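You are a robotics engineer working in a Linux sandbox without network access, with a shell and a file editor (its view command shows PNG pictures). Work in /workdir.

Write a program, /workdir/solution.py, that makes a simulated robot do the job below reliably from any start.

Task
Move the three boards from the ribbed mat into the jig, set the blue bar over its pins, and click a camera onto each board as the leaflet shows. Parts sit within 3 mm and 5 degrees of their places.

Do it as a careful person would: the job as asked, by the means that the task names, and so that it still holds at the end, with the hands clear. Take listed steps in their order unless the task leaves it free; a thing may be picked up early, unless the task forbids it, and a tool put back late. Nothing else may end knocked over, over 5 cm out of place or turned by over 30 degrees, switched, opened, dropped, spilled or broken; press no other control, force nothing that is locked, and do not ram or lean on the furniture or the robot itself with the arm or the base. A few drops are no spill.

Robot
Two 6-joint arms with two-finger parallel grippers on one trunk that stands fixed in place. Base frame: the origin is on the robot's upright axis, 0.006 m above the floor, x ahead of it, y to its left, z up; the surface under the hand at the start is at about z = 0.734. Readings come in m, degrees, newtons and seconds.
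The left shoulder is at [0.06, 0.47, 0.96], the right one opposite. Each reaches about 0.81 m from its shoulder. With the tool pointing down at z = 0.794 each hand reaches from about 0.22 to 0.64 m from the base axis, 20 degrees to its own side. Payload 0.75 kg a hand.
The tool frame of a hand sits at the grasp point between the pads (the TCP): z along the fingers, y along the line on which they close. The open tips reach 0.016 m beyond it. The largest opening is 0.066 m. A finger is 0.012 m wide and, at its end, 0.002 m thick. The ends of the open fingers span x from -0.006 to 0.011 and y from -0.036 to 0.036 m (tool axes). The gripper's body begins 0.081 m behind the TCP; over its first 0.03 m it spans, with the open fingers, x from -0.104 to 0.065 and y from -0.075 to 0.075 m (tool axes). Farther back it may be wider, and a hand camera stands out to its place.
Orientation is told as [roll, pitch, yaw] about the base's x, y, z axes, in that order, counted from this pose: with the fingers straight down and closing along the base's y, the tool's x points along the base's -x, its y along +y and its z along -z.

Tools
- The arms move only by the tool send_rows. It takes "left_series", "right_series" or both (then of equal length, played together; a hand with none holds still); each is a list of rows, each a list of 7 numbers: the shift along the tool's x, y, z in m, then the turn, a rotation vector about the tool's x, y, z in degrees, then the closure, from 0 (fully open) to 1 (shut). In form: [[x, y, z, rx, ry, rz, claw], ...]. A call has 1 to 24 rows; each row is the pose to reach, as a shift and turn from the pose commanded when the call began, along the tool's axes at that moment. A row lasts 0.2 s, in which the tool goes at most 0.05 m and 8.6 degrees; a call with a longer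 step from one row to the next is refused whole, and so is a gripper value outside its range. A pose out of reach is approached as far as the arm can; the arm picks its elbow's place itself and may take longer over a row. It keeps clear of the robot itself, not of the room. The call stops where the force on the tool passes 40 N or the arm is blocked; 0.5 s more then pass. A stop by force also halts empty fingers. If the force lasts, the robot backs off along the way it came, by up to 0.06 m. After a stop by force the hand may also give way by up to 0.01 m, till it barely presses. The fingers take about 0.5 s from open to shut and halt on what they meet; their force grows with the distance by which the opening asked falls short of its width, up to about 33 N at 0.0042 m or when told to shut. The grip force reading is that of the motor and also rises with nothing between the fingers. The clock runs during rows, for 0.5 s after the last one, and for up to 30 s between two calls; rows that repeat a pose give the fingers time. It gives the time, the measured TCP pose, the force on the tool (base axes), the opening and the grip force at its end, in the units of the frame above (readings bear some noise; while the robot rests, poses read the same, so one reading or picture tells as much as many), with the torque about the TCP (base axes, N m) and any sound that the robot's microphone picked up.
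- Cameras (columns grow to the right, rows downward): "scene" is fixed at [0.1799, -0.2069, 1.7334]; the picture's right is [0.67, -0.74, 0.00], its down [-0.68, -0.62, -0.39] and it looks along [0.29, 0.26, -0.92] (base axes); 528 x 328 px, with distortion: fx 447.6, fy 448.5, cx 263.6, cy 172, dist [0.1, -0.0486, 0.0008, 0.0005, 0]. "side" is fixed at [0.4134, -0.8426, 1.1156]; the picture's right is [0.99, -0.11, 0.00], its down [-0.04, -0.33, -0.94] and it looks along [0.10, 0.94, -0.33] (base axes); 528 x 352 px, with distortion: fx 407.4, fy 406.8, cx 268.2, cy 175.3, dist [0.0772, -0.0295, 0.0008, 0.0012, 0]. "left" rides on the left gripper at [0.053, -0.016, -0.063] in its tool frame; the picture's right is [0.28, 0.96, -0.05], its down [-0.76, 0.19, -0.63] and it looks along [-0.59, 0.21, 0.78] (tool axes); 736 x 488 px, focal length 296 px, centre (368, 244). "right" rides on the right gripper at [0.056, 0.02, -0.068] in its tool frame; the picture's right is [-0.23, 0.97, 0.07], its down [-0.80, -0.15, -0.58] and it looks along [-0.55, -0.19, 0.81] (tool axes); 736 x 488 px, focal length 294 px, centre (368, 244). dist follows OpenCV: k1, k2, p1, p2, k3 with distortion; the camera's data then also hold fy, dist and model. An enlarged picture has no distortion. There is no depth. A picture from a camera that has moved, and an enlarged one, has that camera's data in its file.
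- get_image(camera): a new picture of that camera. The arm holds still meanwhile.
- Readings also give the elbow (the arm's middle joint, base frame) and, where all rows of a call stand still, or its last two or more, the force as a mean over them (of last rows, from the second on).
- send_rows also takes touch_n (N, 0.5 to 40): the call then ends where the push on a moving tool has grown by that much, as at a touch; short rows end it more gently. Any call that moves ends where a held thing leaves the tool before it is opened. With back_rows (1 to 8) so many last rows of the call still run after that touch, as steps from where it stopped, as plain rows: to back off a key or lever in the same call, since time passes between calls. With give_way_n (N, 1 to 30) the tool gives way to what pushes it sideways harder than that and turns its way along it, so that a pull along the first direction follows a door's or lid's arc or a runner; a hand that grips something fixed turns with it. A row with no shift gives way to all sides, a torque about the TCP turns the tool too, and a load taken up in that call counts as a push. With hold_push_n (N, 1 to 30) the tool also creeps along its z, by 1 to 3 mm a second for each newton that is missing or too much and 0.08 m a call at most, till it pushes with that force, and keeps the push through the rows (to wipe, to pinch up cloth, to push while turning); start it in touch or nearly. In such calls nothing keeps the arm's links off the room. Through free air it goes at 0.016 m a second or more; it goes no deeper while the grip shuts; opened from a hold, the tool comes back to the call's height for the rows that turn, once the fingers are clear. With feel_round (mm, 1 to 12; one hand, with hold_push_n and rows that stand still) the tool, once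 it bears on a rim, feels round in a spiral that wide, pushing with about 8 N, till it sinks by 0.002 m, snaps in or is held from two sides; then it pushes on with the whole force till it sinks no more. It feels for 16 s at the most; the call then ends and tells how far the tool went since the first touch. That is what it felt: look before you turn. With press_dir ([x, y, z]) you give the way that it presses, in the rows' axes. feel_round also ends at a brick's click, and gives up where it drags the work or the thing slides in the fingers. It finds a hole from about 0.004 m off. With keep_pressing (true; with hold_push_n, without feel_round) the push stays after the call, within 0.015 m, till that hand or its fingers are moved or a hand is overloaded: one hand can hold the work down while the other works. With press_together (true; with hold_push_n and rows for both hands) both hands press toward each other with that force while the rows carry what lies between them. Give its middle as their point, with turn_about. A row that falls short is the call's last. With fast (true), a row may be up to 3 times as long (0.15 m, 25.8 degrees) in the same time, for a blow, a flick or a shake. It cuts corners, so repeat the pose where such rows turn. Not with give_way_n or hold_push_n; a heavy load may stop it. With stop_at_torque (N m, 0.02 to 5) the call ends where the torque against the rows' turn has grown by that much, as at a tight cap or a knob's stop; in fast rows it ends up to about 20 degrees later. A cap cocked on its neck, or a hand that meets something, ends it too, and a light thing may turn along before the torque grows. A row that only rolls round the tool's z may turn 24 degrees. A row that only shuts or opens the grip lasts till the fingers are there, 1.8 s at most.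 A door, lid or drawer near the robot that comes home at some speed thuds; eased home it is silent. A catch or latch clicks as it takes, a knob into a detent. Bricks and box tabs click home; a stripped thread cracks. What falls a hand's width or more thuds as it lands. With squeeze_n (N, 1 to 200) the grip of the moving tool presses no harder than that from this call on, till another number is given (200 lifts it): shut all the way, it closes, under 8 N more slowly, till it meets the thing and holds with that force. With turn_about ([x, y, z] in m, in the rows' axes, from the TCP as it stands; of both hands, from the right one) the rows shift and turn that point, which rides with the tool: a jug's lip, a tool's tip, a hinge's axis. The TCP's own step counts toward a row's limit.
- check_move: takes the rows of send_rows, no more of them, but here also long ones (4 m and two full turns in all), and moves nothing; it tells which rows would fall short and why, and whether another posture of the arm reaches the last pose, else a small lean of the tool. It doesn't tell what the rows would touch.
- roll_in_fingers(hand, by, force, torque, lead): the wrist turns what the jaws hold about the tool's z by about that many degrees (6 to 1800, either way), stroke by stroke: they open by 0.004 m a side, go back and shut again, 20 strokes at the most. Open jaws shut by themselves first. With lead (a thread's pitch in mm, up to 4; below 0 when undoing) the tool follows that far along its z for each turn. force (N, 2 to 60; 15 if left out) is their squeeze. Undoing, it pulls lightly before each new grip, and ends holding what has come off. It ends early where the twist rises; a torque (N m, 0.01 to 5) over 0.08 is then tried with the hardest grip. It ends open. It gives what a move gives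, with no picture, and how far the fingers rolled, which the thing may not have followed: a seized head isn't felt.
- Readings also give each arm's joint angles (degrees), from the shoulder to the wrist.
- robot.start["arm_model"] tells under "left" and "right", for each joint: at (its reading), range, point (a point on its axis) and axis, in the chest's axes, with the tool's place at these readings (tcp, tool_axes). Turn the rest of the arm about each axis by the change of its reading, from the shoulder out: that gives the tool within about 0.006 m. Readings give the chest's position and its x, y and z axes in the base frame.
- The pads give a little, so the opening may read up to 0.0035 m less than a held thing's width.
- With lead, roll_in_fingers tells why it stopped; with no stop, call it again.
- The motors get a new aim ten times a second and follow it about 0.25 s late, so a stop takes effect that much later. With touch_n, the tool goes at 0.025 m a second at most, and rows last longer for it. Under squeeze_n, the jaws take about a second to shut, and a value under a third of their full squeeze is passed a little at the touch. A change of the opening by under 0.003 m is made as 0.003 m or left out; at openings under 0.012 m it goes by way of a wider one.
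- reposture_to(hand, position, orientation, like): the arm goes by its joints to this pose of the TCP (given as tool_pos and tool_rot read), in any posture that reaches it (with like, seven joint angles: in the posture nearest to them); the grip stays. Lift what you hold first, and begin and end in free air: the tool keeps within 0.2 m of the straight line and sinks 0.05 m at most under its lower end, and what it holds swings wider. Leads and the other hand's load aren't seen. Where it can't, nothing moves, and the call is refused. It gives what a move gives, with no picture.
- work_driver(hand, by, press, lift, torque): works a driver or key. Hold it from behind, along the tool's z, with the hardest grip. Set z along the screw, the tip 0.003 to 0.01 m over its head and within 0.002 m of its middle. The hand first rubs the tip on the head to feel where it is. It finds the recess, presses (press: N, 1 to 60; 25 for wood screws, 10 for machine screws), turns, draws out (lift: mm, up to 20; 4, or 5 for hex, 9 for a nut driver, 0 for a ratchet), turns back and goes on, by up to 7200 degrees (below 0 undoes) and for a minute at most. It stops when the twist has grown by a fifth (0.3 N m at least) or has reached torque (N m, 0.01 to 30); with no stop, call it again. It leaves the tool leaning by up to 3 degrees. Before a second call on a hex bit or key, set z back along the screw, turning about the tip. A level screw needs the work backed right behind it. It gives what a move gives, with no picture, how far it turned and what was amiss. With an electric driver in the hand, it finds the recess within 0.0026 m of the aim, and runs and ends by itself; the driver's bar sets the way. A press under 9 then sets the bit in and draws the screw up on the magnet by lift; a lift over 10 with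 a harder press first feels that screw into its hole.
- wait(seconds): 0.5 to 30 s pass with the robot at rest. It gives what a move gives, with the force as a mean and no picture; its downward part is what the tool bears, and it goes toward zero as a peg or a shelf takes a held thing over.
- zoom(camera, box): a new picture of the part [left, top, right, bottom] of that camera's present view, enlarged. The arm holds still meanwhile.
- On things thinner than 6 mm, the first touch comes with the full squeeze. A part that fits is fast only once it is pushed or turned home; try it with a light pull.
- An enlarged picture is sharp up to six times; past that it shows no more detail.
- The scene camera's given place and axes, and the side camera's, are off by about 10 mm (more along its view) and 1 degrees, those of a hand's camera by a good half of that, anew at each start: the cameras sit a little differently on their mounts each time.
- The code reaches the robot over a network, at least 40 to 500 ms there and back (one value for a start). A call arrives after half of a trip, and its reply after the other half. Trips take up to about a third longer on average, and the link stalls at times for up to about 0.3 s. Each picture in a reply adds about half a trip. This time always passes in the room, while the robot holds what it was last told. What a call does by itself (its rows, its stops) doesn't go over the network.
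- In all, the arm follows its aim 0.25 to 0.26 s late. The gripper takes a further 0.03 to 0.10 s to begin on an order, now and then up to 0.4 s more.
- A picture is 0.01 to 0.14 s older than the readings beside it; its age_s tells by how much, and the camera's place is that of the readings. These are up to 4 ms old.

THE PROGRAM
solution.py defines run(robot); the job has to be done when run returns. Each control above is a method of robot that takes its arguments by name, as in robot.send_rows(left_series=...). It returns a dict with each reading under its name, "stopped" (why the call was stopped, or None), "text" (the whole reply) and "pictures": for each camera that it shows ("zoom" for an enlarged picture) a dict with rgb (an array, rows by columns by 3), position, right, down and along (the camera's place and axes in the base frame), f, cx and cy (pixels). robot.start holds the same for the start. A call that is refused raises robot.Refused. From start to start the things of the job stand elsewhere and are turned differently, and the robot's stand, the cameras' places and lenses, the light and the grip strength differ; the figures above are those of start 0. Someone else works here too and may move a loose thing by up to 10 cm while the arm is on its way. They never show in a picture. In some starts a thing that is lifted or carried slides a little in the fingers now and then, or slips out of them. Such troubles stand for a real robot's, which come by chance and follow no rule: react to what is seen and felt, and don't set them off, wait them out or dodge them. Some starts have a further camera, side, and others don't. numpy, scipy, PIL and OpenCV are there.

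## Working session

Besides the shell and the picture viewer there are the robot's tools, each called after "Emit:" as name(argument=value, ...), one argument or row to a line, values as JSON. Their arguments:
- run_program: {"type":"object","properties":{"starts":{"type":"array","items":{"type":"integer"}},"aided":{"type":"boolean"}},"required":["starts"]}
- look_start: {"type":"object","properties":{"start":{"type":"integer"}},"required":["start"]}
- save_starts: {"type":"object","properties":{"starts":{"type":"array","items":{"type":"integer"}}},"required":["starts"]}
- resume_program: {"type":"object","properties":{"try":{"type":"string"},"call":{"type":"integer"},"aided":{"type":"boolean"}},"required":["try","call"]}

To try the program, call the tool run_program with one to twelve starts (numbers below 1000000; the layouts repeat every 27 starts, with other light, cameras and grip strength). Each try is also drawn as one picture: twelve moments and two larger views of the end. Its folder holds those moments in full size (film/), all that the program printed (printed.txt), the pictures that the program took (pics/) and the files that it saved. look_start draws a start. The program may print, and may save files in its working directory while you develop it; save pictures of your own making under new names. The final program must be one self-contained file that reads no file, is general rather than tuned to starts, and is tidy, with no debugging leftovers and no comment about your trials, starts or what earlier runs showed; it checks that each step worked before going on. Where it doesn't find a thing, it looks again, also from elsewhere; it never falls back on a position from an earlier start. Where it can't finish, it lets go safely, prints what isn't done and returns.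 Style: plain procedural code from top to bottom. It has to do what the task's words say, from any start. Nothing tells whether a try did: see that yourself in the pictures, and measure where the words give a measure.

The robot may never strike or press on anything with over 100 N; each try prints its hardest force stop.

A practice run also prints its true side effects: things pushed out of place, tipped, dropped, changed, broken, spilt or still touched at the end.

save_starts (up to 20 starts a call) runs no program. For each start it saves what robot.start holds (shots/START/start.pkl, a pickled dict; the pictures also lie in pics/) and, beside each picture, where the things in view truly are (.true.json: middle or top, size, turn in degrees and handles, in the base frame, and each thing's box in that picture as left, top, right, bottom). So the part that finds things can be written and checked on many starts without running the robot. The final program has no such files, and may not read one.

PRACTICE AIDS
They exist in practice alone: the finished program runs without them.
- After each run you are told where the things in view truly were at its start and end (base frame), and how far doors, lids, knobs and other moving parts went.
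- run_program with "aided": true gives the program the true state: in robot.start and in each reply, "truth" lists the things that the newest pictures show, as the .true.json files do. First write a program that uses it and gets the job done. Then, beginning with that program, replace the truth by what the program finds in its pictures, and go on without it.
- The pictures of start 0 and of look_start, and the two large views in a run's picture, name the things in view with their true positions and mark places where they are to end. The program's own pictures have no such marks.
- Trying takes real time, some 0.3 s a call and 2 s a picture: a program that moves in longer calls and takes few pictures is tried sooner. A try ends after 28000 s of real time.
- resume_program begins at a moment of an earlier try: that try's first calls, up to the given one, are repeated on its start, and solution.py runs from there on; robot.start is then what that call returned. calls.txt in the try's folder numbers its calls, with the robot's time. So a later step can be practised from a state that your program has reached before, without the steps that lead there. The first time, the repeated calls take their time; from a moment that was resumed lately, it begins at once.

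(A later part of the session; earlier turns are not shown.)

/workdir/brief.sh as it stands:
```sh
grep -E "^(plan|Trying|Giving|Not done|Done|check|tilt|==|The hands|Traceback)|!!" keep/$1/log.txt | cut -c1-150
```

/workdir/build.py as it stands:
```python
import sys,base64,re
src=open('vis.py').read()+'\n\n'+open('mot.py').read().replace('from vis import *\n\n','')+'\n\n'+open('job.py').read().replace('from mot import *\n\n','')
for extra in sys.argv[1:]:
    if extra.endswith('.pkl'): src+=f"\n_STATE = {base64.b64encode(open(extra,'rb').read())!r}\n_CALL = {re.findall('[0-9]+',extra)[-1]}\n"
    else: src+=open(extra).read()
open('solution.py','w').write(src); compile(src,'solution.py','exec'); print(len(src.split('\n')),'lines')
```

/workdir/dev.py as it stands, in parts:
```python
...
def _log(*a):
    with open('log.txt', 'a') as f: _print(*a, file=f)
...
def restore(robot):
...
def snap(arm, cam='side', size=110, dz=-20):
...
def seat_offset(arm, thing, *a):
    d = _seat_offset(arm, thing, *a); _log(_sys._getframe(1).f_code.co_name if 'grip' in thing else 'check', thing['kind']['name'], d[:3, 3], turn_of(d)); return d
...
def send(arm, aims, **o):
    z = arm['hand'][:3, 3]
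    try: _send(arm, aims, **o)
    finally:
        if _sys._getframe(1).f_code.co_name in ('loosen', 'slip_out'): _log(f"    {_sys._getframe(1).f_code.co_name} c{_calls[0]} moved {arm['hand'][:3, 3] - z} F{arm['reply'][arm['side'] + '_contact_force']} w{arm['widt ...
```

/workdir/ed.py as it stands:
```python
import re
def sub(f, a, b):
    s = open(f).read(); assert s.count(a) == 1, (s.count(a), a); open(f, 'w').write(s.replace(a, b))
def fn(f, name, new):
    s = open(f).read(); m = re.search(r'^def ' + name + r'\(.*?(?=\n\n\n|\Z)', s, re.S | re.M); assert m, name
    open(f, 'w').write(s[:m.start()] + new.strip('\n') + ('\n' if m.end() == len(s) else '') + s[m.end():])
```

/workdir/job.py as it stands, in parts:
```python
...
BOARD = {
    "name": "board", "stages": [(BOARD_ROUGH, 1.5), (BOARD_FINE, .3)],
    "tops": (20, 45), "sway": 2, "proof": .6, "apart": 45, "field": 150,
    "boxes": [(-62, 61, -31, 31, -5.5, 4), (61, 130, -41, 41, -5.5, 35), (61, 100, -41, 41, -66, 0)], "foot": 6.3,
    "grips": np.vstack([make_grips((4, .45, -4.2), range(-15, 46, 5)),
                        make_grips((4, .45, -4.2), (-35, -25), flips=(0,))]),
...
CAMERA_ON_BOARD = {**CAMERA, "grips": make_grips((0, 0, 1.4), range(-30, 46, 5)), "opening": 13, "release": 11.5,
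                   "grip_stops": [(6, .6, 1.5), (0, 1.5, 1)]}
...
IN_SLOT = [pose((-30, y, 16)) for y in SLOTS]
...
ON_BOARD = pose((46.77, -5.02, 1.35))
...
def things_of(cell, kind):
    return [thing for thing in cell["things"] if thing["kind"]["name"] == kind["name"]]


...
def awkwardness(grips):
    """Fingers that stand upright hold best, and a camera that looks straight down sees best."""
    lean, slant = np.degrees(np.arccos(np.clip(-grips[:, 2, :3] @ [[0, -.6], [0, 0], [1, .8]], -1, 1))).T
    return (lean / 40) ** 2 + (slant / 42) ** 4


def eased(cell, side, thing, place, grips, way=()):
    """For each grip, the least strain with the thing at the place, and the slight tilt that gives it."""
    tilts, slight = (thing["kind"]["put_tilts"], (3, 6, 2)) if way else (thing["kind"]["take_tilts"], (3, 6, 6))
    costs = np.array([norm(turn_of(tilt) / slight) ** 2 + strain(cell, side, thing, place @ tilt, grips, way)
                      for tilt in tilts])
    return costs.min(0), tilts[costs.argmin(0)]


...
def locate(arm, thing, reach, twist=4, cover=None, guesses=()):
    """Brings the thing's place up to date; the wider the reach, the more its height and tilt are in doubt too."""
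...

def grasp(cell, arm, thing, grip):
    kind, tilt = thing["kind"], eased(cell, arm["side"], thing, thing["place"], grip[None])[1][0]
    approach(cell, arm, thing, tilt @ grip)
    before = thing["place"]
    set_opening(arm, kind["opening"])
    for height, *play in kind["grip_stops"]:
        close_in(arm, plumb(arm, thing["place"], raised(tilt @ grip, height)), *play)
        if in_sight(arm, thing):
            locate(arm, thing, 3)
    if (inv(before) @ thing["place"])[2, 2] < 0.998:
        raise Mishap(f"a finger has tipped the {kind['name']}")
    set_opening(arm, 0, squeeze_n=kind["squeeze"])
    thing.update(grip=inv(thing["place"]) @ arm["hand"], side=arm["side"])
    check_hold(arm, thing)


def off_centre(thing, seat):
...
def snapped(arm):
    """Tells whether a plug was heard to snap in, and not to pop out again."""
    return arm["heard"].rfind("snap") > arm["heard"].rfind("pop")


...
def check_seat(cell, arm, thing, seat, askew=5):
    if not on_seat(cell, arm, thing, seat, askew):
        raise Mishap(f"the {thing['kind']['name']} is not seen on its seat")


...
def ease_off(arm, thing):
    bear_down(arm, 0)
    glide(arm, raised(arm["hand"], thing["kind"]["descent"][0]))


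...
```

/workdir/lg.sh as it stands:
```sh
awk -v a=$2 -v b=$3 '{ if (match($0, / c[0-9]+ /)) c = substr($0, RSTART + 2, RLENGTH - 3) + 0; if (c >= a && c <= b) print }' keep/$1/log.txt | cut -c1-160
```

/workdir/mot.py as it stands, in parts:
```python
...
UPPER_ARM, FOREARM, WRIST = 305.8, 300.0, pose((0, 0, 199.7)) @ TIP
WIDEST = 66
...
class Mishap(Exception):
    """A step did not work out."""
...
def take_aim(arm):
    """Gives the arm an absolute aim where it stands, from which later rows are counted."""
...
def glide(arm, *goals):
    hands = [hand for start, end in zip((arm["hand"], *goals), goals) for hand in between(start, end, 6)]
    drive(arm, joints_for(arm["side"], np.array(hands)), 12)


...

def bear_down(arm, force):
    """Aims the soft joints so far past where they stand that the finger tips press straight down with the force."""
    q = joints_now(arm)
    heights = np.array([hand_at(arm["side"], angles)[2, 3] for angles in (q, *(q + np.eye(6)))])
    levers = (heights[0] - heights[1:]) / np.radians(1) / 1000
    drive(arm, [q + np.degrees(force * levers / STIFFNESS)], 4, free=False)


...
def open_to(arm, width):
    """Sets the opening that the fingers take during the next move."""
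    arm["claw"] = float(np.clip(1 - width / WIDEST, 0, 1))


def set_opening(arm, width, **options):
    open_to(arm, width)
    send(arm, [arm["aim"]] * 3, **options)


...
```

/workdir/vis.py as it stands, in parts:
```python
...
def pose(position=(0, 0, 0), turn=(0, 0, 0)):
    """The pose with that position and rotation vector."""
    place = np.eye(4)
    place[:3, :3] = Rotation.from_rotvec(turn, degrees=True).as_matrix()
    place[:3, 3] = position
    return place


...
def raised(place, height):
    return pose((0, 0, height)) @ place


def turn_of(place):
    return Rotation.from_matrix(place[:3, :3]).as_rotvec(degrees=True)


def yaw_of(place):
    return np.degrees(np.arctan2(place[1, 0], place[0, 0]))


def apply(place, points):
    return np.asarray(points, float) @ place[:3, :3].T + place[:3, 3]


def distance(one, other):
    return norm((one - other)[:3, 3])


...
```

View /workdir/runs/105_start213/film.png

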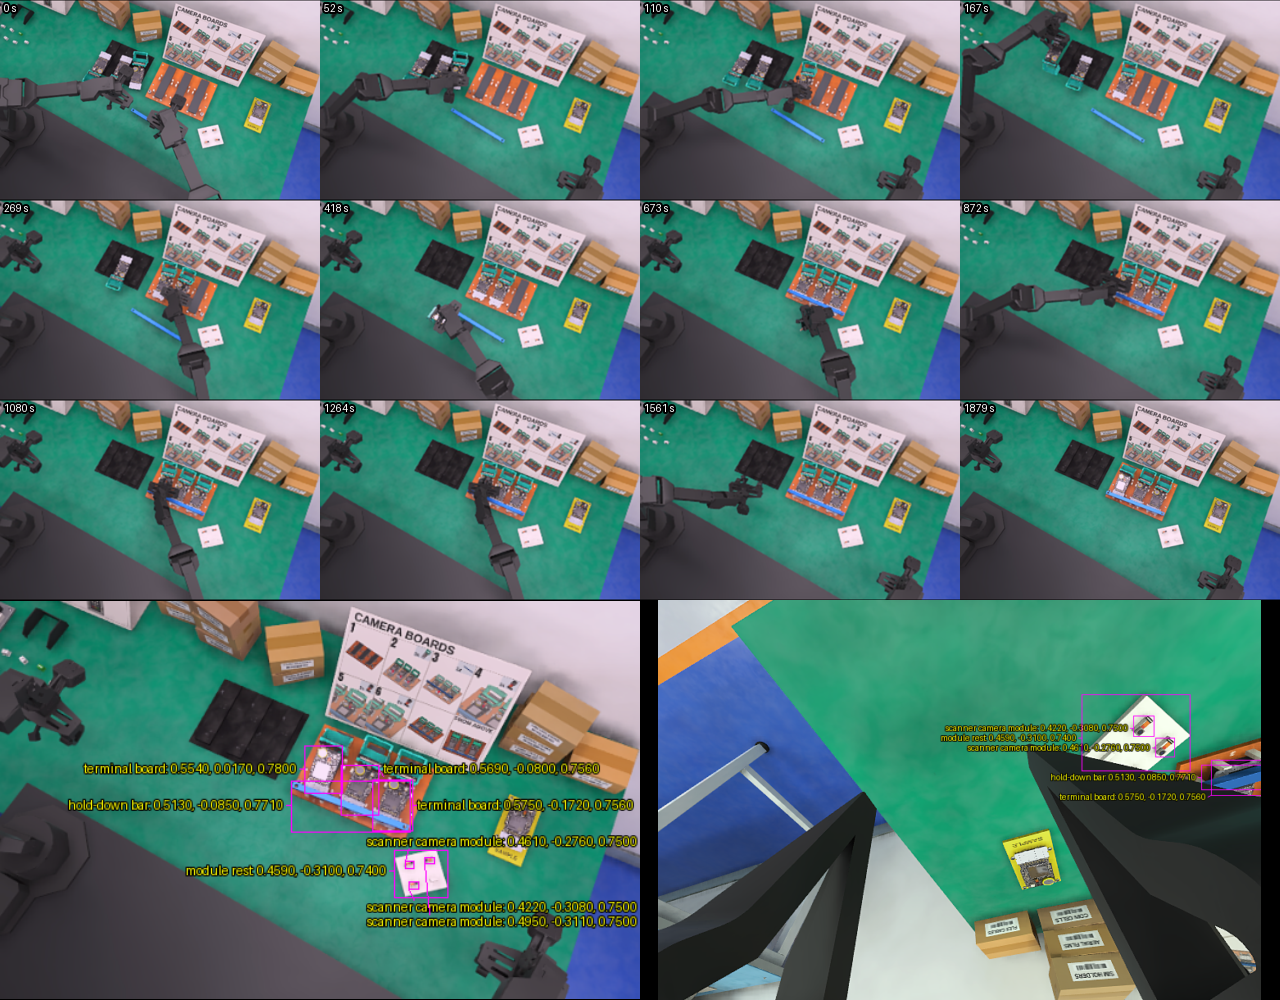

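```bash
cd /workdir && sh lg.sh 105_start213 700 816
```

```text
    nudge c701 [ 0.1 -0.5  2.3] miss [-0.2 -0.4 -0.3] spare [14.8] F[1.2, -2.3, -2.8] w12.7
  #227 c702 camera grasp r3 q1.00 d[0.4 0.5 0.2] [-0.2  0.1 -0.1]
    nudge c704 [ 0.6  0.9 -5.5] miss [ 0.1 -1.   0.5] spare [13.4] F[-2.4, 2.1, 1.7] w12.7
  #228 c705 camera grasp r3 q1.00 d[-0.1  0.6 -0.5] [-0.1 -0.  -0.1]
  #229 c707 camera check_hold r(5, 1.2) q0.94 d[ 0.7  0.1 -0.4] [1.4 0.2 1. ]
== state 707 click_on cpu 190
  #230 c708 camera check_hold r(5, 1.2) q0.95 d[-0.   0.1 -0. ] [0.9 0.2 0.8]
  #231 c709 jig bring_over r32 q0.80 d[ 1.9  5.5 -0.4] [0.3 0.3 0.3]
bring_over camera [-0.  -1.5  1.1] [ -4.    0.  -17.3]
  #232 c711 camera check_hold r(5, 1.2) q0.94 d[0.  0.1 0. ] [0.9 0.  0.8]
  #233 c712 jig bring_over r8 q0.72 d[-2.3 -2.3 -2.5] [-0.1  0.1 -0.6]
bring_over camera [-0.7  0.5 13.9] [-7.5  0.1 -0.1]
tilt [-8. -0. -0.] gripforce 31.1 corner [-0.4 -0.   2.4]
    nudge c713 [ 0.7 -0.4 -6.9] miss [ 0.  -1.4  0.9] spare [2.1] F[0.0, 0.4, 1.4] w7.2
    nudge c714 [-0.   1.4 -0.9] miss [-0.1 -0.8  0.6] spare [2.] F[-2.2, 2.7, 1.9] w7.2
  #234 c715 camera check_hold r(5, 1.2) q0.94 d[-0.   0.1  0. ] [ 1.2 -0.   0.8]
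  #235 c716 jig hover r2 q0.71 d[ 0.3  0.5 -0.2] [-0.  0.  0.]
hover camera [-0.2 -0.8  7.8] [-7.8 -0.3  0. ]
    nudge c717 [ 0.1  1.2 -3.4] miss [ 0.9 -0.1  0.8] spare [1.2] F[-0.1, 1.3, 2.1] w7.2
    nudge c718 [-0.9  0.1 -0.8] miss [-1.1 -0.7 -1.7] spare [0.9] F[-3.2, 3.5, 1.2] w7.2
    nudge c719 [1.1 0.7 1.7] miss [-0.8  0.4 -1.2] spare [0.7] F[-4.0, 5.2, 1.5] w7.2
    nudge c720 [ 0.8 -0.4  1.2] miss [0.5 0.1 0.1] spare [0.6] F[-3.6, 4.8, 2.0] w7.2
    nudge c721 [-0.5 -0.1 -3.6] miss [ 1.4 -1.2  6. ] spare [0.8] F[-5.3, 6.5, 3.1] w7.2
    loosen c723 moved [-0.5  0.1 -0.6] F[0.2, -0.1, -1.5] w11.2 g0.1
    out c724 moved [ 0.  -0.5 30.6] F[1.6, -2.4, -2.3] w11.2 g0.0
  #236 c726 camera on_seat r16 q1.00 d[ 0.2 -5.2 -0.1] [ 0.1 -0.2  1.2]
  #237 c727 jig on_seat r16 q0.71 d[-2.1 -2.7  0. ] [-0.1 -0.4 -0.2]
check camera [ 2.  -2.5 -0.2] [0.2 0.2 1.5]
Trying again, as the camera is not seen on its seat
  #238 c733 camera discover r2.5 q1.00 d[-0.1  0.  -0.1] [-0.6  0.8 -0. ]
  #239 c734 cameraB discover r2.5 q0.52 d[-0.4  2.3  0. ] [-0.8 -1.4 -1. ]
plan camera [609.9  -0.7 766.7] cost 44.0 left lean 45 flip 
  #240 c737 camera approach r32 q1.00 d[ -5.3   9.7 -10.5] [ 0.2  0.5 -0.4]
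  #241 c739 camera approach r8 q1.00 d[2.4 2.9 1.3] [0.3 0.2 0.2]
  #242 c741 camera approach r4 q1.00 d[1.3 1.8 0.2] [0.2 0.1 0.2]
    nudge c742 [ 0.4 -1.2 -5.5] miss [-0.2 -1.2  0.6] spare [10.9] F[-0.7, -0.6, 0.8] w24.1
  #243 c743 camera approach r2 q1.00 d[ 0.1  0.1 -0.1] [-0.1  0.1 -0.1]
    nudge c745 [-0.4  0.7 -4.7] miss [0.4 0.2 0.3] spare [10.] F[-1.5, 1.5, 2.4] w13.1
  #244 c746 camera grasp r3 q1.00 d[ 0.4  0.6 -0.2] [ 0.1 -0.1  0. ]
    nudge c747 [-0.3  0.  -6.6] miss [0.1 0.3 1.2] spare [8.8] F[-2.7, 3.4, 3.8] w13.1
    nudge c748 [-0.1 -0.3 -1.2] miss [ 0.3 -0.1  1.4] spare [8.8] F[-2.7, 3.2, 3.7] w13.1
    nudge c749 [-0.3  0.1 -1.4] miss [ 0.3 -0.1  1.4] spare [8.8] F[-3.4, 2.9, 3.5] w13.1
  #245 c750 camera grasp r3 q1.00 d[0.4 0.5 0.4] [-0. -0. -0.]
    !! 751 ['heard: snap'] None
  #246 c752 camera check_hold r(5, 1.2) q0.94 d[-0.3  0.  -0.2] [ 0.9  1.  -1. ]
== state 752 click_on cpu 206
  #247 c753 camera check_hold r(5, 1.2) q0.93 d[-0. -0.  0.] [ 0.6  0.6 -1. ]
  #248 c754 jig bring_over r32 q0.75 d[3.9 3.6 1.8] [0.3 0.2 0.6]
bring_over camera [ 0.7 -2.   0.3] [ -4.2   1.1 -14.9]
  #249 c756 camera check_hold r(5, 1.2) q0.89 d[-0.1  0.1  0. ] [ 2.1 -2.1 -3.9]
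  #250 c757 jig bring_over r8 q0.33 d[-1.3 -0.6 -2.2] [-0.2 -0.4 -1. ]
Trying again, as the jig was not seen where it was expected
    loosen c759 moved [ 0.9 -1.8  1.2] F[2.7, -4.1, -0.5] w11.2 g0.0
    out c760 moved [-9.7 -0.3 -1.5] F[5.2, -5.4, -2.6] w11.2 g0.1
    out c761 moved [ 0.3 -1.2 29.3] F[3.9, -5.2, -2.3] w11.2 g0.1
  #251 c765 board on_seat r16 q0.86 d[-3.  -3.1  0.2] [ 0.  -3.4  2.9]
  #252 c766 jig on_seat r16 q0.73 d[-4.7 -5.5 -2.8] [-0.2 -0.3 -0.3]
check board [1.3 2.2 3.6] [ 0.3 -3.1  3.2]
== state 766 board cpu 210
plan board [555.8  11.6 757.2] cost 43.7 left lean 35 flip 
  #253 c769 board approach r32 q0.83 d[-1.8 -3.5 -0.6] [ 0.1 -0.5 -0.1]
  #254 c771 board approach r8 q0.89 d[2.5 3.2 0.2] [-0.1 -0.   0.2]
  #255 c773 board approach r4 q0.91 d[1.4 2.  0.2] [0.1 0.  0. ]
    nudge c774 [ 1.4 -0.7 -4.5] miss [-0.8 -0.2 -0.4] spare [3.2] F[-1.2, 1.3, 1.0] w65.9
  #256 c775 board approach r2 q0.92 d[ 0.3  0.1 -0.1] [-0.  -0.   0.1]
    nudge c777 [ 1.2  0.1 -9.6] miss [0.6 0.3 2.6] spare [1.6] F[-4.0, 5.2, 3.7] w65.9
    nudge c778 [-0.6 -0.3 -2.6] miss [1.  0.1 2.6] spare [1.6] F[-0.6, 1.9, 2.6] w65.9
    nudge c779 [-1.  -0.1 -2.6] miss [ 1.9 -0.2  2.7] spare [1.3] F[1.0, 0.3, 3.3] w65.9
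    nudge c780 [-1.9  0.2 -2.7] miss [ 1.9 -0.2  2.7] spare [1.3] F[0.6, -0.9, 3.5] w65.9
    nudge c781 [-1.9  0.2 -2.7] miss [0.7 0.5 2.7] spare [1.5] F[-4.8, 7.5, 3.8] w65.9
    nudge c782 [-0.7 -0.5 -2.7] miss [ 1.1 -0.3  2.7] spare [1.5] F[-3.4, 5.4, 3.1] w65.9
    nudge c783 [-1.1  0.3 -2.7] miss [ 1.4 -0.9  2.8] spare [1.3] F[-1.6, 2.7, 2.6] w65.9
    nudge c784 [-1.4  0.9 -2.8] miss [ 0.6 -1.   4.1] spare [1.6] F[-6.9, 7.9, 2.8] w65.9
    nudge c785 [-0.6  1.  -4.1] miss [ 0.8 -1.4  4.2] spare [1.3] F[-3.4, 4.6, 2.9] w65.9
    nudge c786 [-0.8  1.4 -4.2] miss [ 0.7 -1.2  4.1] spare [1.5] F[-6.1, 7.4, 3.2] w65.9
Trying again, as the hand did not get to its goal
  #257 c793 board discover r7.5 q0.92 d[-0.2 -0.   0.1] [-1.3  0.8 -0.1]
plan board [558.   -4.  767.6] cost 28.2 right lean 40 flip ('spot', [330.0, 120.0, 747.0], 90)
  #258 c797 board approach r32 q0.77 d[ 3.2 25.6 -3.4] [ 4.4 -2.1 -1.8]
  #259 c799 board approach r8 q0.87 d[-1.1 -0.9 -1.3] [ 0.8 -0.5 -0.1]
  #260 c801 board approach r4 q0.88 d[-0.6 -0.7 -0.2] [ 0.4 -0.1  0. ]
    nudge c802 [ 0.1  0.5 -4.4] miss [ 0.4 -0.6 -0.6] spare [7.6] F[-1.7, -1.5, 1.9] w65.9
  #261 c803 board approach r2 q0.89 d[-0.1  0.1 -0.1] [0.  0.  0.1]
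    nudge c805 [-0.1  0.8 -9.4] miss [0.4 0.5 3.3] spare [6.1] F[-3.7, -5.7, 5.4] w65.9
    nudge c806 [-0.4 -0.5 -3.3] miss [0.4 0.5 3.3] spare [6.1] F[-3.0, -4.2, 4.6] w65.9
    nudge c807 [-0.4 -0.5 -3.3] miss [0.8 0.7 3.2] spare [5.9] F[-2.9, -4.6, 5.8] w65.9
    nudge c808 [-0.8 -0.7 -3.2] miss [1.4 1.3 3.2] spare [5.5] F[-0.6, -0.4, 3.2] w65.9
    nudge c809 [-1.4 -1.3 -3.2] miss [1.6 1.6 3.2] spare [5.6] F[0.1, -0.7, 4.3] w65.9
    nudge c810 [-1.6 -1.6 -3.2] miss [1.4 1.3 2.8] spare [5.3] F[-2.5, -3.3, 6.2] w65.9
    nudge c811 [-1.4 -1.3 -2.8] miss [1.1 1.3 2.3] spare [5.4] F[-1.2, -2.1, 4.3] w65.9
  #262 c812 board grasp r3 q0.88 d[-0.2 -0.1 -0.1] [ 0.1 -0.1 -0. ]
  #263 c814 board check_hold r(5, 1.2) q0.87 d[ 1.4 -0.4  0.2] [-1.8  0.1 -0.5]
    !! 815 [] stopped in row 16 (right hand): the held thing left the tool; the commanded pose is now the measured one
Trying again, as the right arm was stopped: stopped in row 16 (right hand): the held thing left the tool; the commanded pose is now the measured one
```

```bash
cd /workdir && sh brief.sh 105_start231 | sed -n '/camera cpu/,$p' | head -70
```

```text
== state 267 camera cpu 49
plan camera [ 463.  -253.5  763.9] cost 6.3 right lean -15 normal ('spot', [380.0, -75.0, 746.0], -20)
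plan camera [ 504.7 -204.7  757.9] cost 6.7 right lean 10 flip ('spot', [380.0, -75.0, 746.0], -40)
plan camera [ 513.9 -252.5  763.1] cost 6.3 right lean -10 normal ('spot', [380.0, -75.0, 746.0], -20)
plan camera [ 448.3 -206.8  760.6] cost 6.5 right lean 15 flip ('spot', [380.0, -75.0, 746.0], -40)
plan camera [380.  -76.  748.7] cost 2.3 left lean 35 flip 
== state 308 click_on cpu 100
tilt [0. 0. 0.] gripforce 32.0 corner [-1.7 -0.1  0.4]
    !! 328 ['heard: snap'] None
check board [-0.3  0.4 -0.3] [-0.2  0.2  0.4]
check camera [0.  0.4 0. ] [-0.2 -0.1 -0.4]
== state 338 camera cpu 106
plan camera [ 463.  -253.5  763.9] cost 37.3 right lean 45 flip 
plan camera [ 504.7 -204.7  757.9] cost 40.9 right lean 10 flip ('spot', [380.0, -90.0, 746.0], -50)
plan camera [ 448.3 -206.8  760.6] cost 40.7 right lean 15 flip ('spot', [400.0, -75.0, 746.0], -30)
== state 357 click_on cpu 132
tilt [12. -8.  0.] gripforce 31.8 corner [-0.6 -0.  -0.1]
Trying again, as the camera is not seen on its seat
plan camera [564.6   9.3 772. ] cost 44.1 right lean 40 flip 
== state 412 click_on cpu 140
tilt [14. -8.  0.] gripforce 31.8 corner [ 0.  -0.   0.2]
check camera [-0.3  0.9  1.4] [ 0.2 -0.3  5.8]
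Trying again, as the camera is not seen on its seat
plan camera [611.8   2.7 771.5] cost 43.8 right lean 45 flip 
== state 466 click_on cpu 147
tilt [10. -4.  0.] gripforce 32.1 corner [-0.8  0.   1.8]
check camera [-0.4  0.1  1.5] [-0.  -0.2  0.8]
== state 483 tamp cpu 151
    !! 498 ['heard: snap'] None
check board [ 0.1 -0.2 -0.7] [ 0.4  0.3 -0.2]
check camera [ 0.  -0.2  0.3] [-0.1 -0.3 -0.4]
== state 506 camera cpu 153
plan camera [ 504.7 -204.7  757.9] cost 6.5 right lean 20 flip 
plan camera [ 448.3 -206.8  760.6] cost 3.8 right lean 30 flip 
== state 521 click_on cpu 165
tilt [-0. -4. -0.] gripforce 32.1 corner [-1.9 -0.  -0.3]
check camera [-0.  -1.4  0.7] [  0.5   0.6 -10.1]
Trying again, as the camera is not seen on its seat
plan camera [615.  -93.6 773. ] cost 3.6 right lean 35 flip 
== state 600 click_on cpu 175
tilt [0. 0. 0.] gripforce 32.0 corner [-2.4  0.1  0.1]
    !! 614 ['heard: snap'] None
    !! 617 ['heard: pop'] None
check camera [-0.2  4.   0.1] [-0.2  0.1  0.7]
Trying again, as the camera is not seen on its seat
plan camera [614.3 -88.4 771.1] cost 3.0 right lean 35 flip 
Trying again, as the camera is not in the fingers
plan camera [617.5 -89.4 770.9] cost 3.1 right lean 35 flip 
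Trying again, as the camera is not in the fingers
plan camera [615.7 -86.9 771.5] cost 2.9 right lean 35 flip 
Trying again, as the camera is not in the fingers
plan camera [616.  -86.7 771.1] cost 2.9 right lean 35 flip 
Trying again, as the camera is not in the fingers
plan camera [615.3 -91.5 771.9] cost 2.8 right lean 35 flip 
== state 789 click_on cpu 194
tilt [0. 0. 0.] gripforce 32.1 corner [-0.7  0.   2.1]
    !! 806 ['heard: snap'] None
check board [-0.   0.1  0.1] [-0.1 -0.2  0.4]
check camera [0.  0.5 0.2] [-0.2 -0.2  0.9]
Done.
```

```bash
cd /workdir; grep -l "pop" keep/*/log.txt; for f in $(grep -l "pop" keep/*/log.txt); do echo $f; grep -B7 -A7 "pop" $f | grep -v "^  #" | cut -c1-150| head -40; done; cat x_work.py
```

```text
keep/097_start134/log.txt
keep/105_start231/log.txt
keep/097_start134/log.txt
press_home camera [ 0.6 -0.1  1.7] [ 0.8 -4.8 -0.2]
    press c448 8 moved [ 0.2  0.1 -0.4] F[-0.4, 1.6, 12.5] q[74.7 31.3] w7.3
    press c449 13 moved [ 0.1 -0.1  0.1] F[-0.9, -0.7, 17.1] q[74.7 31.3] w7.3
    !! 450 ['heard: snap'] None
    press c450 18 moved [ 0.  -0.2  0. ] F[-0.1, 0.3, 21.2] q[74.6 31.5] w7.3
    !! 451 ['heard: pop'] None
    press c451 2 moved [-0.   0.6 -0. ] F[-2.3, -1.2, 6.5] q[74.8 31.2] w7.3
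    loosen c452 moved [-0.1  0.6 -0.2] F[-0.9, -0.7, 3.2] w11.2 g0.0
    out c453 moved [ 1.3  1.3 33.1] F[0.7, 0.7, -2.3] w11.2 g0.1
check camera [-0.3  1.7  1.7] [-0.4 -0.1 12.7]
Traceback (most recent call last):
keep/105_start231/log.txt
    press c611 2 moved [ 0.4 -0.2 -0.2] F[2.3, 2.0, 6.6] q[71.5 38.8] w7.4
press_home camera [0.4 0.1 1.5] [0.4 0.3 0.2]
    !! 614 ['heard: snap'] None
    press c614 8 moved [-0.5 -0.5 -1.1] F[1.1, 2.2, 11.7] q[71.4 39.1] w7.0
    loosen c616 moved [-1.8  2.1 -0.4] F[1.0, 2.2, 1.4] w14.1 g0.2
    !! 617 ['heard: pop'] None
    out c617 moved [-7.7 -0.3 -0.2] F[4.0, 3.1, -1.7] w13.8 g0.0
    out c618 moved [-0.9  0.6 29.2] F[1.1, 0.7, -1.9] w13.8 g0.1
check camera [-0.2  4.   0.1] [-0.2  0.1  0.7]
Trying again, as the camera is not seen on its seat


def _run(robot):
    cell = restore(robot)
    for a in cell["arms"].values(): take_aim(a)
    undone = ["board 1", "board 2", "board 3", "the bar", "camera 1", "camera 2", "camera 3"]
    try:
        work(cell, undone)
    except Mishap as mishap:
        print("Giving up, as", mishap)
    clear_hands(cell)
    print("Not done: " + ", ".join(undone) if undone else "Done.")
```

```bash
cd /workdir && cat > x_pop.py <<'E'


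def _run(robot):
    cell = restore(robot)
    camera = next(t for t in cell["things"] if "grip" in t); arm = cell["arms"][camera["side"]]; jig = cell["jig"]
    board = next(b for b in things_of(cell, BOARD) if distance(b["seat"], IN_SLOT[0]) < 9)
    seat = board["seat"] @ ON_BOARD
    camera["kind"] = CAMERA_ON_BOARD
    def st(label):
        _log(f"{label} c{_calls[0]} snapped {snapped(arm)} F{arm['reply'][arm['side'] + '_contact_force']} M{arm['reply'][arm['side'] + '_moment']} w{arm['width']:.1f} hand {(inv(h0) @ arm['hand'])[:3, 3]} {turn_of(arm['hand'] @ inv(h0))}")
    h0 = arm["hand"]
    off = seat_offset(arm, camera, jig, seat, 8); st("start")
    a0, p0 = arm["aim"], camera["place"]
    for yaw in (3, 6, 9, 12, 15, 20):
        send(arm, [p0 @ pose(turn=(0, 0, yaw)) @ inv(p0) @ a0] * 3); st(f"yaw {yaw}")
        try: seat_offset(arm, camera, jig, seat, 4)
        except Mishap as m: _log(m)
        snap(arm)
        if not snapped(arm): break
    if not snapped(arm):
        ease_off(arm, camera); st("lifted"); seat_offset(arm, camera, jig, seat, 4)
E
python build.py dev.py keep/105_start213/state752.pkl x_pop.py
```

```text
1685 lines
```

Emit:
resume_program(
  try="105_start213",
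  call=752,
)

```text
start 213: the program ran to its end; ended at 1598 s after 33 calls; force stops 0; side effects: cam board c is still touched; cam module d is still touched; picture: runs/106_start213/film.png
truly, at the start (base frame, m): terminal board middle [0.527, 0.359, 0.752], turned 95.0 degrees; terminal board middle [0.563, 0.25, 0.752], turned 99.0 degrees; terminal board middle [0.544, 0.154, 0.752], turned -71.0 degrees; hold-down bar middle [0.38, -0.06, 0.741], turned -93.0 degrees; scanner camera module middle [0.461, -0.276, 0.75], turned -137.0 degrees; scanner camera module middle [0.422, -0.308, 0.75], turned -141.0 degrees; scanner camera module middle [0.495, -0.311, 0.75], turned 38.0 degrees; scanner camera module middle [0.456, -0.347, 0.75], turned -153.0 degrees; second receipt printer middle [0.468, 0.236, 0.757], turned to -12.9 degrees (shut 0.0, open 40.0); module rest middle [0.459, -0.31, 0.74], turned -138.0 degrees; first receipt printer middle [0.431, 0.351, 0.757], turned to -12.9 degrees (shut 0.0, open 40.0); third receipt printer middle [0.633, 0.184, 0.764], turned to 0.0 degrees (shut 0.0, open 40.0); ribbed foam mat middle [0.584, 0.256, 0.739], turned -86.0 degrees
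truly, at the end (base frame, m): terminal board middle [0.569, -0.08, 0.756], turned -86.0 degrees; terminal board middle [0.575, -0.172, 0.756], turned -86.0 degrees; terminal board middle [0.565, 0.013, 0.764], turned -80.0 degrees; hold-down bar middle [0.521, -0.084, 0.768], turned -85.0 degrees; scanner camera module middle [0.461, -0.276, 0.75], turned -137.0 degrees; scanner camera module middle [0.422, -0.308, 0.75], turned -141.0 degrees; scanner camera module middle [0.495, -0.311, 0.75], turned 38.0 degrees; scanner camera module middle [0.604, 0.013, 0.772], turned -90.0 degrees; third receipt printer middle [0.659, 0.029, 0.774], turned to -20.9 degrees (shut 0.0, open 40.0); first receipt printer middle [0.663, -0.075, 0.768], turned to -0.0 degrees (shut 0.0, open 40.0); second receipt printer middle [0.67, -0.166, 0.768], turned to -0.0 degrees (shut 0.0, open 40.0); ribbed foam mat middle [0.586, 0.256, 0.739], turned -86.0 degrees; camera leaflet middle [0.831, -0.102, 0.865], turned -84.0 degrees; carton of card readers middle [0.812, 0.242, 0.815], turned -53.0 degrees; carton of shield cans middle [0.81, 0.245, 0.76], turned -48.0 degrees; module rest middle [0.459, -0.31, 0.74], turned -138.0 degrees
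truly, parts that move: second receipt printer turns from 0 (shut) to 40 (open) degrees: -12.9 at the start, -85 to 0.5 on the way, -0 at the end; first receipt printer turns from 0 (shut) to 40 (open) degrees: -12.9 at the start, -85 to -0 on the way, -0 at the end; third receipt printer turns from 0 (shut) to 40 (open) degrees: 0 at the start, -85 to 0 on the way, -20.9 at the end
real 32 cpu 5
```

```bash
cd /workdir && grep -v "^  #" runs/106_start213/log.txt | cut -c1-170
```

```text
_run camera [ 0.6 -2.   0.2] [ -4.1   1.1 -14.8]
start c755 snapped True F[-4.8, 5.6, 5.5] M[0.06, 0.04, -0.07] w7.2 hand [-0.  0. -0.] [ 0. -0.  0.]
yaw 3 c756 snapped True F[-4.2, 4.1, 3.1] M[0.06, -0.05, -0.13] w7.2 hand [-0.6 -0.3  0.1] [0.5 0.2 2.3]
_run camera [ 0.4 -1.6  0.1] [ -3.6   1.4 -12.5]
  snap 1001
yaw 6 c761 snapped True F[-3.8, 4.8, 2.5] M[0.03, -0.09, -0.12] w7.2 hand [-1.3 -0.4  0.4] [0.6 0.9 5.4]
_run camera [ 0.2 -1.3  0.2] [-3.2  1.1 -9.8]
  snap 1002
yaw 9 c766 snapped True F[-8.0, 9.1, 3.3] M[-0.02, -0.02, -0.1] w7.2 hand [ 7.8  0.7 -5.2] [0.  1.1 9. ]
_run camera [ 0.8 -2.1 10.8] [-2.8 -1.4 -7. ]
  snap 1003
yaw 12 c771 snapped True F[-7.6, 9.2, 3.9] M[-0.05, -0.02, -0.08] w7.2 hand [ 7.9  0.7 -5.3] [0.  1.1 9. ]
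_run camera [ 1.  -2.3 10.5] [-3.  -3.2 -6.9]
  snap 1004
yaw 15 c776 snapped True F[-8.3, 8.7, 4.3] M[-0.01, -0.06, -0.09] w7.2 hand [ 9.3 -2.7 -6.6] [ 0.   1.1 10.5]
_run camera [ 2.5  4.9 15.9] [-2.5 -4.7 -5.7]
  snap 1005
yaw 20 c781 snapped True F[-4.3, 5.8, 2.8] M[-0.01, -0.1, -0.1] w7.2 hand [ 9.9 -3.6 -6.8] [ 0.   1.  10.8]
_run camera [ 2.   6.4 16.6] [-2.6 -6.6 -5.1]
  snap 1006
```

```bash
cd /workdir; for r in 105_start213 105_start231; do awk '/^hover camera/{p=1} p{print} /^check camera|^Trying/{p=0}' keep/$r/log.txt | grep -v "^  #" | cut -c1-120; done | head -120
```

```text
hover camera [ 0.9 -1.8  9. ] [-11.6  -9.3  -0.5]
    nudge c359 [-1.1  2.1 -4.5] miss [-1.1  0.1 -0.5] spare [4.7] F[-3.2, 3.4, 0.8] w7.2
    nudge c360 [ 1.1 -0.1  0. ] miss [-0.3  0.1  0.3] spare [4.5] F[-0.3, 1.1, 1.0] w7.2
    nudge c361 [ 0.3 -0.1 -3.3] miss [-0.  -0.7  1.5] spare [4.] F[-1.3, 0.5, 1.9] w7.2
    loosen c363 moved [0. 0. 0.] F[1.9, -1.6, -0.6] w11.2 g0.1
    out c364 moved [-1.3  0.5 28.4] F[4.0, -6.0, -2.3] w11.2 g0.0
check camera [-0.2 -0.4  1.2] [ 0.3 -0.2 -6.3]
hover camera [-0.1 -0.1  5.8] [-7.9  0.2  0. ]
    nudge c402 [ 0.1  0.4 -1.3] miss [ 0.2 -0.4  1.5] spare [2.5] F[-1.0, -0.2, 0.4] w7.2
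    nudge c403 [-0.2  0.4 -1.5] miss [ 0.2 -0.4  1.5] spare [2.5] F[-0.2, 0.2, 0.9] w7.2
    nudge c404 [-0.2  0.4 -1.5] miss [-0.4  0.1 -0.7] spare [2.2] F[-1.5, 1.5, 2.4] w7.2
    nudge c405 [ 0.4 -0.1 -2.8] miss [-0.9 -0.7  0.1] spare [1.5] F[-3.2, 3.5, 3.4] w7.2
    loosen c407 moved [-0.8 -0.4 -1. ] F[2.4, -2.4, -0.6] w11.2 g0.1
    out c408 moved [ 0.5  0.8 27.9] F[3.8, -5.3, -2.6] w11.2 g0.0
check camera [-0.  -0.3  1.2] [ 0.1  0.1 -4.5]
hover camera [0.4 0.  9.7] [-10.5   0.4   0.4]
    nudge c451 [-0.5  0.3 -5.2] miss [ 1.8 -1.8  8.6] spare [0.8] F[-3.7, 4.7, 3.4] w7.2
Trying again, as the hand did not get to its goal
hover camera [0.1 0.4 6.4] [-12.6  -0.8   0.4]
    nudge c478 [-0.   0.1 -1.9] miss [ 1.5 -0.7  3.6] spare [4.2] F[-1.0, 0.6, 1.2] w7.2
    nudge c479 [-1.5  0.7 -3.6] miss [ 0.7 -0.6  1.6] spare [3.9] F[0.8, -0.7, 1.5] w7.2
    nudge c480 [-0.7  0.6 -1.6] miss [ 0.7 -0.6  1.6] spare [3.9] F[1.3, -0.2, 0.6] w7.2
    nudge c481 [-0.7  0.6 -1.6] miss [-0.2 -0.8 -0.1] spare [3.7] F[-1.7, 2.3, 1.0] w7.2
    nudge c482 [ 0.2  0.8 -3.4] miss [-0.3 -1.2  1.2] spare [2.9] F[-1.5, 1.3, 1.7] w7.2
    loosen c484 moved [ 0.  -0.2  0.8] F[-2.4, 2.1, 0.5] w11.2 g0.0
    out c485 moved [ 0.4 -0.6 29.6] F[5.5, -4.8, -2.7] w11.2 g0.0
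check camera [0.2 0.6 1. ] [-0.1  0.6  4.3]
hover camera [ 0.1 -0.8  7. ] [-15.2  -9.3  -0.3]
    nudge c565 [-0.1  1.3 -2.5] miss [ 0.4 -0.5  0.4] spare [6.1] F[0.0, 0.1, 1.9] w7.0
    nudge c566 [-0.4  0.5 -0.4] miss [ 0.  -1.2 -0.5] spare [6.] F[2.3, -2.5, 1.0] w7.0
    nudge c567 [-0.   1.2  0. ] miss [ 0.  -0.8 -0.5] spare [6.1] F[-1.7, 0.1, 3.2] w7.0
    nudge c569 [-0.   0.8  1.1] miss [-0.9 -1.1  0.2] spare [6.2] F[4.2, -6.2, -2.5] w7.0
    nudge c571 [ 0.9  1.1 -0.2] miss [ 0.   1.4 -0.2] spare [6.3] F[-0.7, 0.9, 1.2] w7.0
    nudge c572 [-0.  -1.4  0. ] miss [-0.7 -0.6  0.3] spare [6.3] F[0.5, -0.9, 1.5] w7.0
    nudge c573 [ 0.7  0.6 -3.6] miss [-0.4 -0.7  2.3] spare [5.8] F[-1.7, 1.1, 3.5] w7.0
    loosen c575 moved [-2.6 -0.4 -0.6] F[-3.2, 2.9, 1.4] w11.0 g0.0
    out c576 moved [-1.   1.6 27.6] F[3.9, -4.3, -2.6] w11.0 g0.0
check camera [-0.1  1.   1.1] [0.1 0.3 9.7]
hover camera [ 0.6 -0.6  7.7] [-13.4  -8.4   0. ]
    nudge c669 [-0.6  0.9 -3.3] miss [-0.4  0.  -1.5] spare [5.6] F[-2.1, 2.2, 1.4] w7.0
    nudge c671 [ 0.4 -0.   1.5] miss [ 0.2 -1.1  1.2] spare [6.1] F[3.0, -3.0, -2.0] w7.0
    nudge c673 [-0.2  1.1 -1.2] miss [ 0.1 -0.4 -0.8] spare [5.4] F[1.3, -0.6, 1.4] w7.0
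    nudge c674 [-0.1  0.4 -2.7] miss [ 0.2 -0.3  1.7] spare [5.2] F[-4.0, 4.5, 3.5] w7.0
    loosen c676 moved [-0.9  0.4 -0.4] F[-2.4, 3.4, -0.3] w11.0 g0.1
    out c677 moved [ 1.1  0.6 29.9] F[3.4, -4.6, -2.2] w11.0 g0.1
check camera [-0.2 -0.3  1.4] [ 0.  -0.2 -3. ]
hover camera [-0.2 -0.8  7.8] [-7.8 -0.3  0. ]
    nudge c717 [ 0.1  1.2 -3.4] miss [ 0.9 -0.1  0.8] spare [1.2] F[-0.1, 1.3, 2.1] w7.2
    nudge c718 [-0.9  0.1 -0.8] miss [-1.1 -0.7 -1.7] spare [0.9] F[-3.2, 3.5, 1.2] w7.2
    nudge c719 [1.1 0.7 1.7] miss [-0.8  0.4 -1.2] spare [0.7] F[-4.0, 5.2, 1.5] w7.2
    nudge c720 [ 0.8 -0.4  1.2] miss [0.5 0.1 0.1] spare [0.6] F[-3.6, 4.8, 2.0] w7.2
    nudge c721 [-0.5 -0.1 -3.6] miss [ 1.4 -1.2  6. ] spare [0.8] F[-5.3, 6.5, 3.1] w7.2
    loosen c723 moved [-0.5  0.1 -0.6] F[0.2, -0.1, -1.5] w11.2 g0.1
    out c724 moved [ 0.  -0.5 30.6] F[1.6, -2.4, -2.3] w11.2 g0.0
check camera [ 2.  -2.5 -0.2] [0.2 0.2 1.5]
hover camera [-0.1  0.5  5.7] [ 0.3 -0.6  0.1]
    nudge c324 [ 0.2 -0.4 -6.2] miss [0.1 0.4 2.2] spare [19.4] F[-5.1, 4.4, 2.9] w7.0
    press c325 2 moved [ 0.2 -0.1 -0.2] F[0.3, 0.6, 4.9] q[71.4 39. ] w7.0
press_home camera [0.5 0.6 1.6] [ 0.4 -0.6  0.1]
    !! 328 ['heard: snap'] None
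    press c328 8 moved [-0.6  0.5 -1. ] F[0.5, 1.8, 9.1] q[71.3 39.4] w7.0
    loosen c330 moved [ 1.5 -0.   0.5] F[0.3, 0.7, -0.6] w11.2 g0.0
    out c331 moved [-9.3  1.5 -0.8] F[4.5, -3.7, -2.8] w11.2 g0.0
    out c332 moved [ 0.7 -1.5 31.5] F[2.4, -2.3, -0.9] w11.2 g0.1
check board [-0.3  0.4 -0.3] [-0.2  0.2  0.4]
check camera [0.  0.4 0. ] [-0.2 -0.1 -0.4]
hover camera [-0.5 -0.3  4.7] [14.1 -9.2 -0.4]
    nudge c374 [ 0.5  0.  -0.2] miss [0.2 0.9 2.1] spare [2.9] F[-0.5, -0.1, 1.4] w7.0
    nudge c375 [-0.2 -0.9 -2.1] miss [-0.4 -1.1  0.3] spare [2.8] F[-1.3, -2.5, 3.0] w7.0
    nudge c376 [ 0.4  1.1 -0.3] miss [-0.   0.3  0.5] spare [2.7] F[-3.6, -3.5, 3.2] w7.0
    nudge c377 [ 0.  -0.3 -4. ] miss [0.5 1.3 3.7] spare [2.4] F[-1.3, -1.1, 3.3] w7.0
    loosen c379 moved [-0.1  0.2  0.2] F[0.4, 1.6, -0.2] w11.2 g0.2
    out c380 moved [-0.1 -0.8 26.7] F[3.7, 4.1, -3.2] w11.2 g0.1
Trying again, as the camera is not seen on its seat
hover camera [-0.3  0.4  7. ] [15.2 -9.3 -0.1]
    nudge c427 [ 0.4 -0.9 -2.5] miss [-0.1  0.9  0.7] spare [2.] F[-4.1, -3.8, 2.6] w7.0
    nudge c428 [ 0.1 -0.9 -0.7] miss [0.  0.8 0.9] spare [2.] F[-3.7, -3.4, 3.4] w7.0
    nudge c429 [-0.  -0.8 -0.9] miss [0.2 0.9 0.8] spare [1.9] F[-4.4, -4.8, 3.6] w7.0
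    nudge c430 [-0.2 -0.9 -0.8] miss [0.4 0.7 0.8] spare [1.2] F[-4.9, -5.4, 3.6] w7.0
    nudge c431 [-0.4 -0.7 -0.8] miss [0.4 0.8 0.6] spare [0.7] F[-3.6, -4.1, 2.6] w7.0
    nudge c432 [-0.4 -0.8 -0.6] miss [0.4 0.8 0.6] spare [0.7] F[-4.5, -3.8, 3.6] w7.0
    nudge c433 [-0.4 -0.8 -4.1] miss [0.9 1.2 3.8] spare [0.4] F[-4.8, -3.5, 3.9] w7.0
    loosen c435 moved [ 1.1 -0.1  0.9] F[3.6, 3.9, -1.4] w11.2 g0.0
    out c436 moved [-0.4 -0.2 30.4] F[4.9, 5.4, -2.4] w11.2 g0.0
check camera [-0.3  0.9  1.4] [ 0.2 -0.3  5.8]
hover camera [ 0.4 -0.1  6.8] [10.  -4.5  0. ]
    nudge c475 [-0.4 -0.4 -2.3] miss [0.7 0.7 2.4] spare [1.2] F[-1.0, -2.0, 1.0] w7.0
    nudge c476 [-0.7 -0.7 -2.4] miss [ 0.4  0.1 -0.4] spare [0.8] F[-0.1, -0.5, 0.5] w7.0
    nudge c477 [-0.4 -0.1 -3.1] miss [0.3 0.4 1.9] spare [0.3] F[-2.3, -1.6, 2.1] w7.0
    loosen c479 moved [0.1 0.4 0.3] F[2.3, 2.6, -1.8] w11.2 g0.1
    out c480 moved [-0.   1.1 30.1] F[4.3, 5.8, -1.7] w11.2 g0.0
check camera [-0.4  0.1  1.5] [-0.  -0.2  0.8]
hover camera [0.5 0.6 8.1] [ 0.1 -5.   0.4]
    nudge c544 [-0.4 -0.7 -8.6] miss [0.3 0.1 3.1] spare [16.3] F[-2.4, -1.5, 4.2] w7.0
    press c545 2 moved [ 0.  -0.4 -1.3] F[3.0, 2.2, 5.6] q[72.8 36. ] w7.0
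press_home camera [ 0.3 -0.3  2.3] [ 0.4 -2.6 -0.9]
    press c548 8 moved [-0.4 -0.3 -0.4] F[-0.2, 0.1, 12.1] q[73.  35.9] w7.0
    press c549 13 moved [-0.2 -0.2 -0.1] F[0.5, 0.4, 15.6] q[72.9 36. ] w7.0
    press c550 18 moved [ 0.   0.  -0.2] F[1.9, 2.5, 20.7] q[72.9 36.2] w7.0
click_on camera [-2.4 -1.9  6.7] [-0.8 -0.6 -2. ]
    nudge c556 [2.3 2.1 0.4] miss [ 0.3 -1.7 -1.5] spare [16.4] F[-1.3, -2.2, 1.0] w7.0
    nudge c557 [-0.3  1.7  0. ] miss [ 0.6 -0.7  0.4] spare [16.4] F[-0.7, -1.1, 0.6] w7.0
    nudge c558 [-0.6  0.7  0. ] miss [-0.4 -0.1 -0.6] spare [16.5] F[-1.8, -2.4, 0.9] w7.0
hover camera [-0.4  0.2  4.7] [-1.7  0.2  0.1]
    nudge c561 [ 0.3 -0.2  0. ] miss [-0.5 -0.2 -0.2] spare [16.4] F[-3.6, -2.5, 0.8] w7.0
    nudge c562 [ 0.5  0.2 -3.3] miss [0.5 1.1 2. ] spare [15.9] F[0.4, 0.0, 0.5] w7.0
    loosen c564 moved [ 1.4 -0.4  0.6] F[2.0, 2.4, 1.6] w11.5 g1.2
    out c565 moved [-0.   0.8 30.9] F[-0.1, 0.0, -2.6] w11.2 g0.0
check camera [-0.  -1.4  0.7] [  0.5   0.6 -10.1]
hover camera [-0.   0.6  7.8] [0.3 0.5 0.1]
    nudge c610 [ 0.  -0.6 -8.3] miss [0.2 0.8 2.5] spare [19.1] F[-1.7, -1.6, 4.2] w7.4
    press c611 2 moved [ 0.4 -0.2 -0.2] F[2.3, 2.0, 6.6] q[71.5 38.8] w7.4
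press_home camera [0.4 0.1 1.5] [0.4 0.3 0.2]
    !! 614 ['heard: snap'] None
    press c614 8 moved [-0.5 -0.5 -1.1] F[1.1, 2.2, 11.7] q[71.4 39.1] w7.0
    loosen c616 moved [-1.8  2.1 -0.4] F[1.0, 2.2, 1.4] w14.1 g0.2
    !! 617 ['heard: pop'] None
    out c617 moved [-7.7 -0.3 -0.2] F[4.0, 3.1, -1.7] w13.8 g0.0
    out c618 moved [-0.9  0.6 29.2] F[1.1, 0.7, -1.9] w13.8 g0.1
check camera [-0.2  4.   0.1] [-0.2  0.1  0.7]
```

```bash
cd /workdir; python - <<'E'
from ed import *
sub('job.py','''def grasp(cell, arm, thing, grip):
    kind, tilt''','''def straddle(cell, arm, thing, grip):
    """Brings the open fingers to their grip on the thing."""
    kind, tilt''')
sub('job.py','''        raise Mishap(f"a finger has tipped the {kind['name']}")
    set_opening(arm, 0, squeeze_n=kind["squeeze"])''','''        raise Mishap(f"a finger has tipped the {kind['name']}")


def grasp(cell, arm, thing, grip):
    straddle(cell, arm, thing, grip)
    set_opening(arm, 0, squeeze_n=thing["kind"]["squeeze"])''')
sub('mot.py','''def bear_down(arm, force):''','''def inch(arm, shift):
    """A tiny move across the fingers by the wrist alone, whose joints run easily."""
    wrist = (arm["aim"] @ inv(WRIST))[:3, 3]
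    turn = np.degrees(np.cross(arm["aim"][:3, 2], shift)) / WRIST[2, 3]
    send(arm, [pose(wrist, turn) @ pose(-wrist) @ arm["aim"]] * 2)


def bear_down(arm, force):''')
E
cp keep/105_start213/state336.pkl keep/105_start213/state367.pkl
cat > x_poke.py <<'E'


def _run(robot):
    cell = restore(robot)
    camera = next(t for t in cell["things"] if "grip" in t); arm = cell["arms"][camera["side"]]; jig = cell["jig"]
    board = next(b for b in things_of(cell, BOARD) if distance(b["seat"], IN_SLOT[0]) < 9)
    seat = board["seat"] @ ON_BOARD
    camera["kind"] = CAMERA_ON_BOARD; camera.pop("grip"); open_to(arm, WIDEST); take_aim(arm)
    locate(arm, jig, 32); check_seat(cell, arm, camera, seat, 20)
    for target in (0, 10, 0, -12, 0, 5, 0):
        grips = camera["kind"]["grips"]
        grip = grips[np.argmin(awkwardness(grips) + eased(cell, arm["side"], camera, camera["place"], grips)[0])]
        straddle(cell, arm, camera, raised(grip, .6))
        off = seat_offset(arm, camera, jig, seat, 8)
        for i in range(16):
            yaw = yaw_of(inv(jig["place"] @ seat) @ camera["place"]) - target
            g = inv(camera["place"]) @ arm["hand"]
            _log(f"poke {i} yaw {yaw:.1f} corner", min((apply(g, (x, 0, 0)) for x in (-5, 5)), key=lambda p: p[2]), (inv(jig["place"] @ seat) @ arm["hand"])[1, 3].round(2))
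            if abs(yaw) < 1.5: break
            way = -np.sign(yaw) * camera["place"][:3, 1]
            inch(arm, 0.3 * way)
            locate(arm, camera, 2)
        if i: inch(arm, -1.5 * way)
        glide(arm, raised(arm["hand"], 30))
        check_seat(cell, arm, camera, seat, 20)
E
python build.py dev.py keep/105_start213/state367.pkl x_poke.py
```

```text
1701 lines
```

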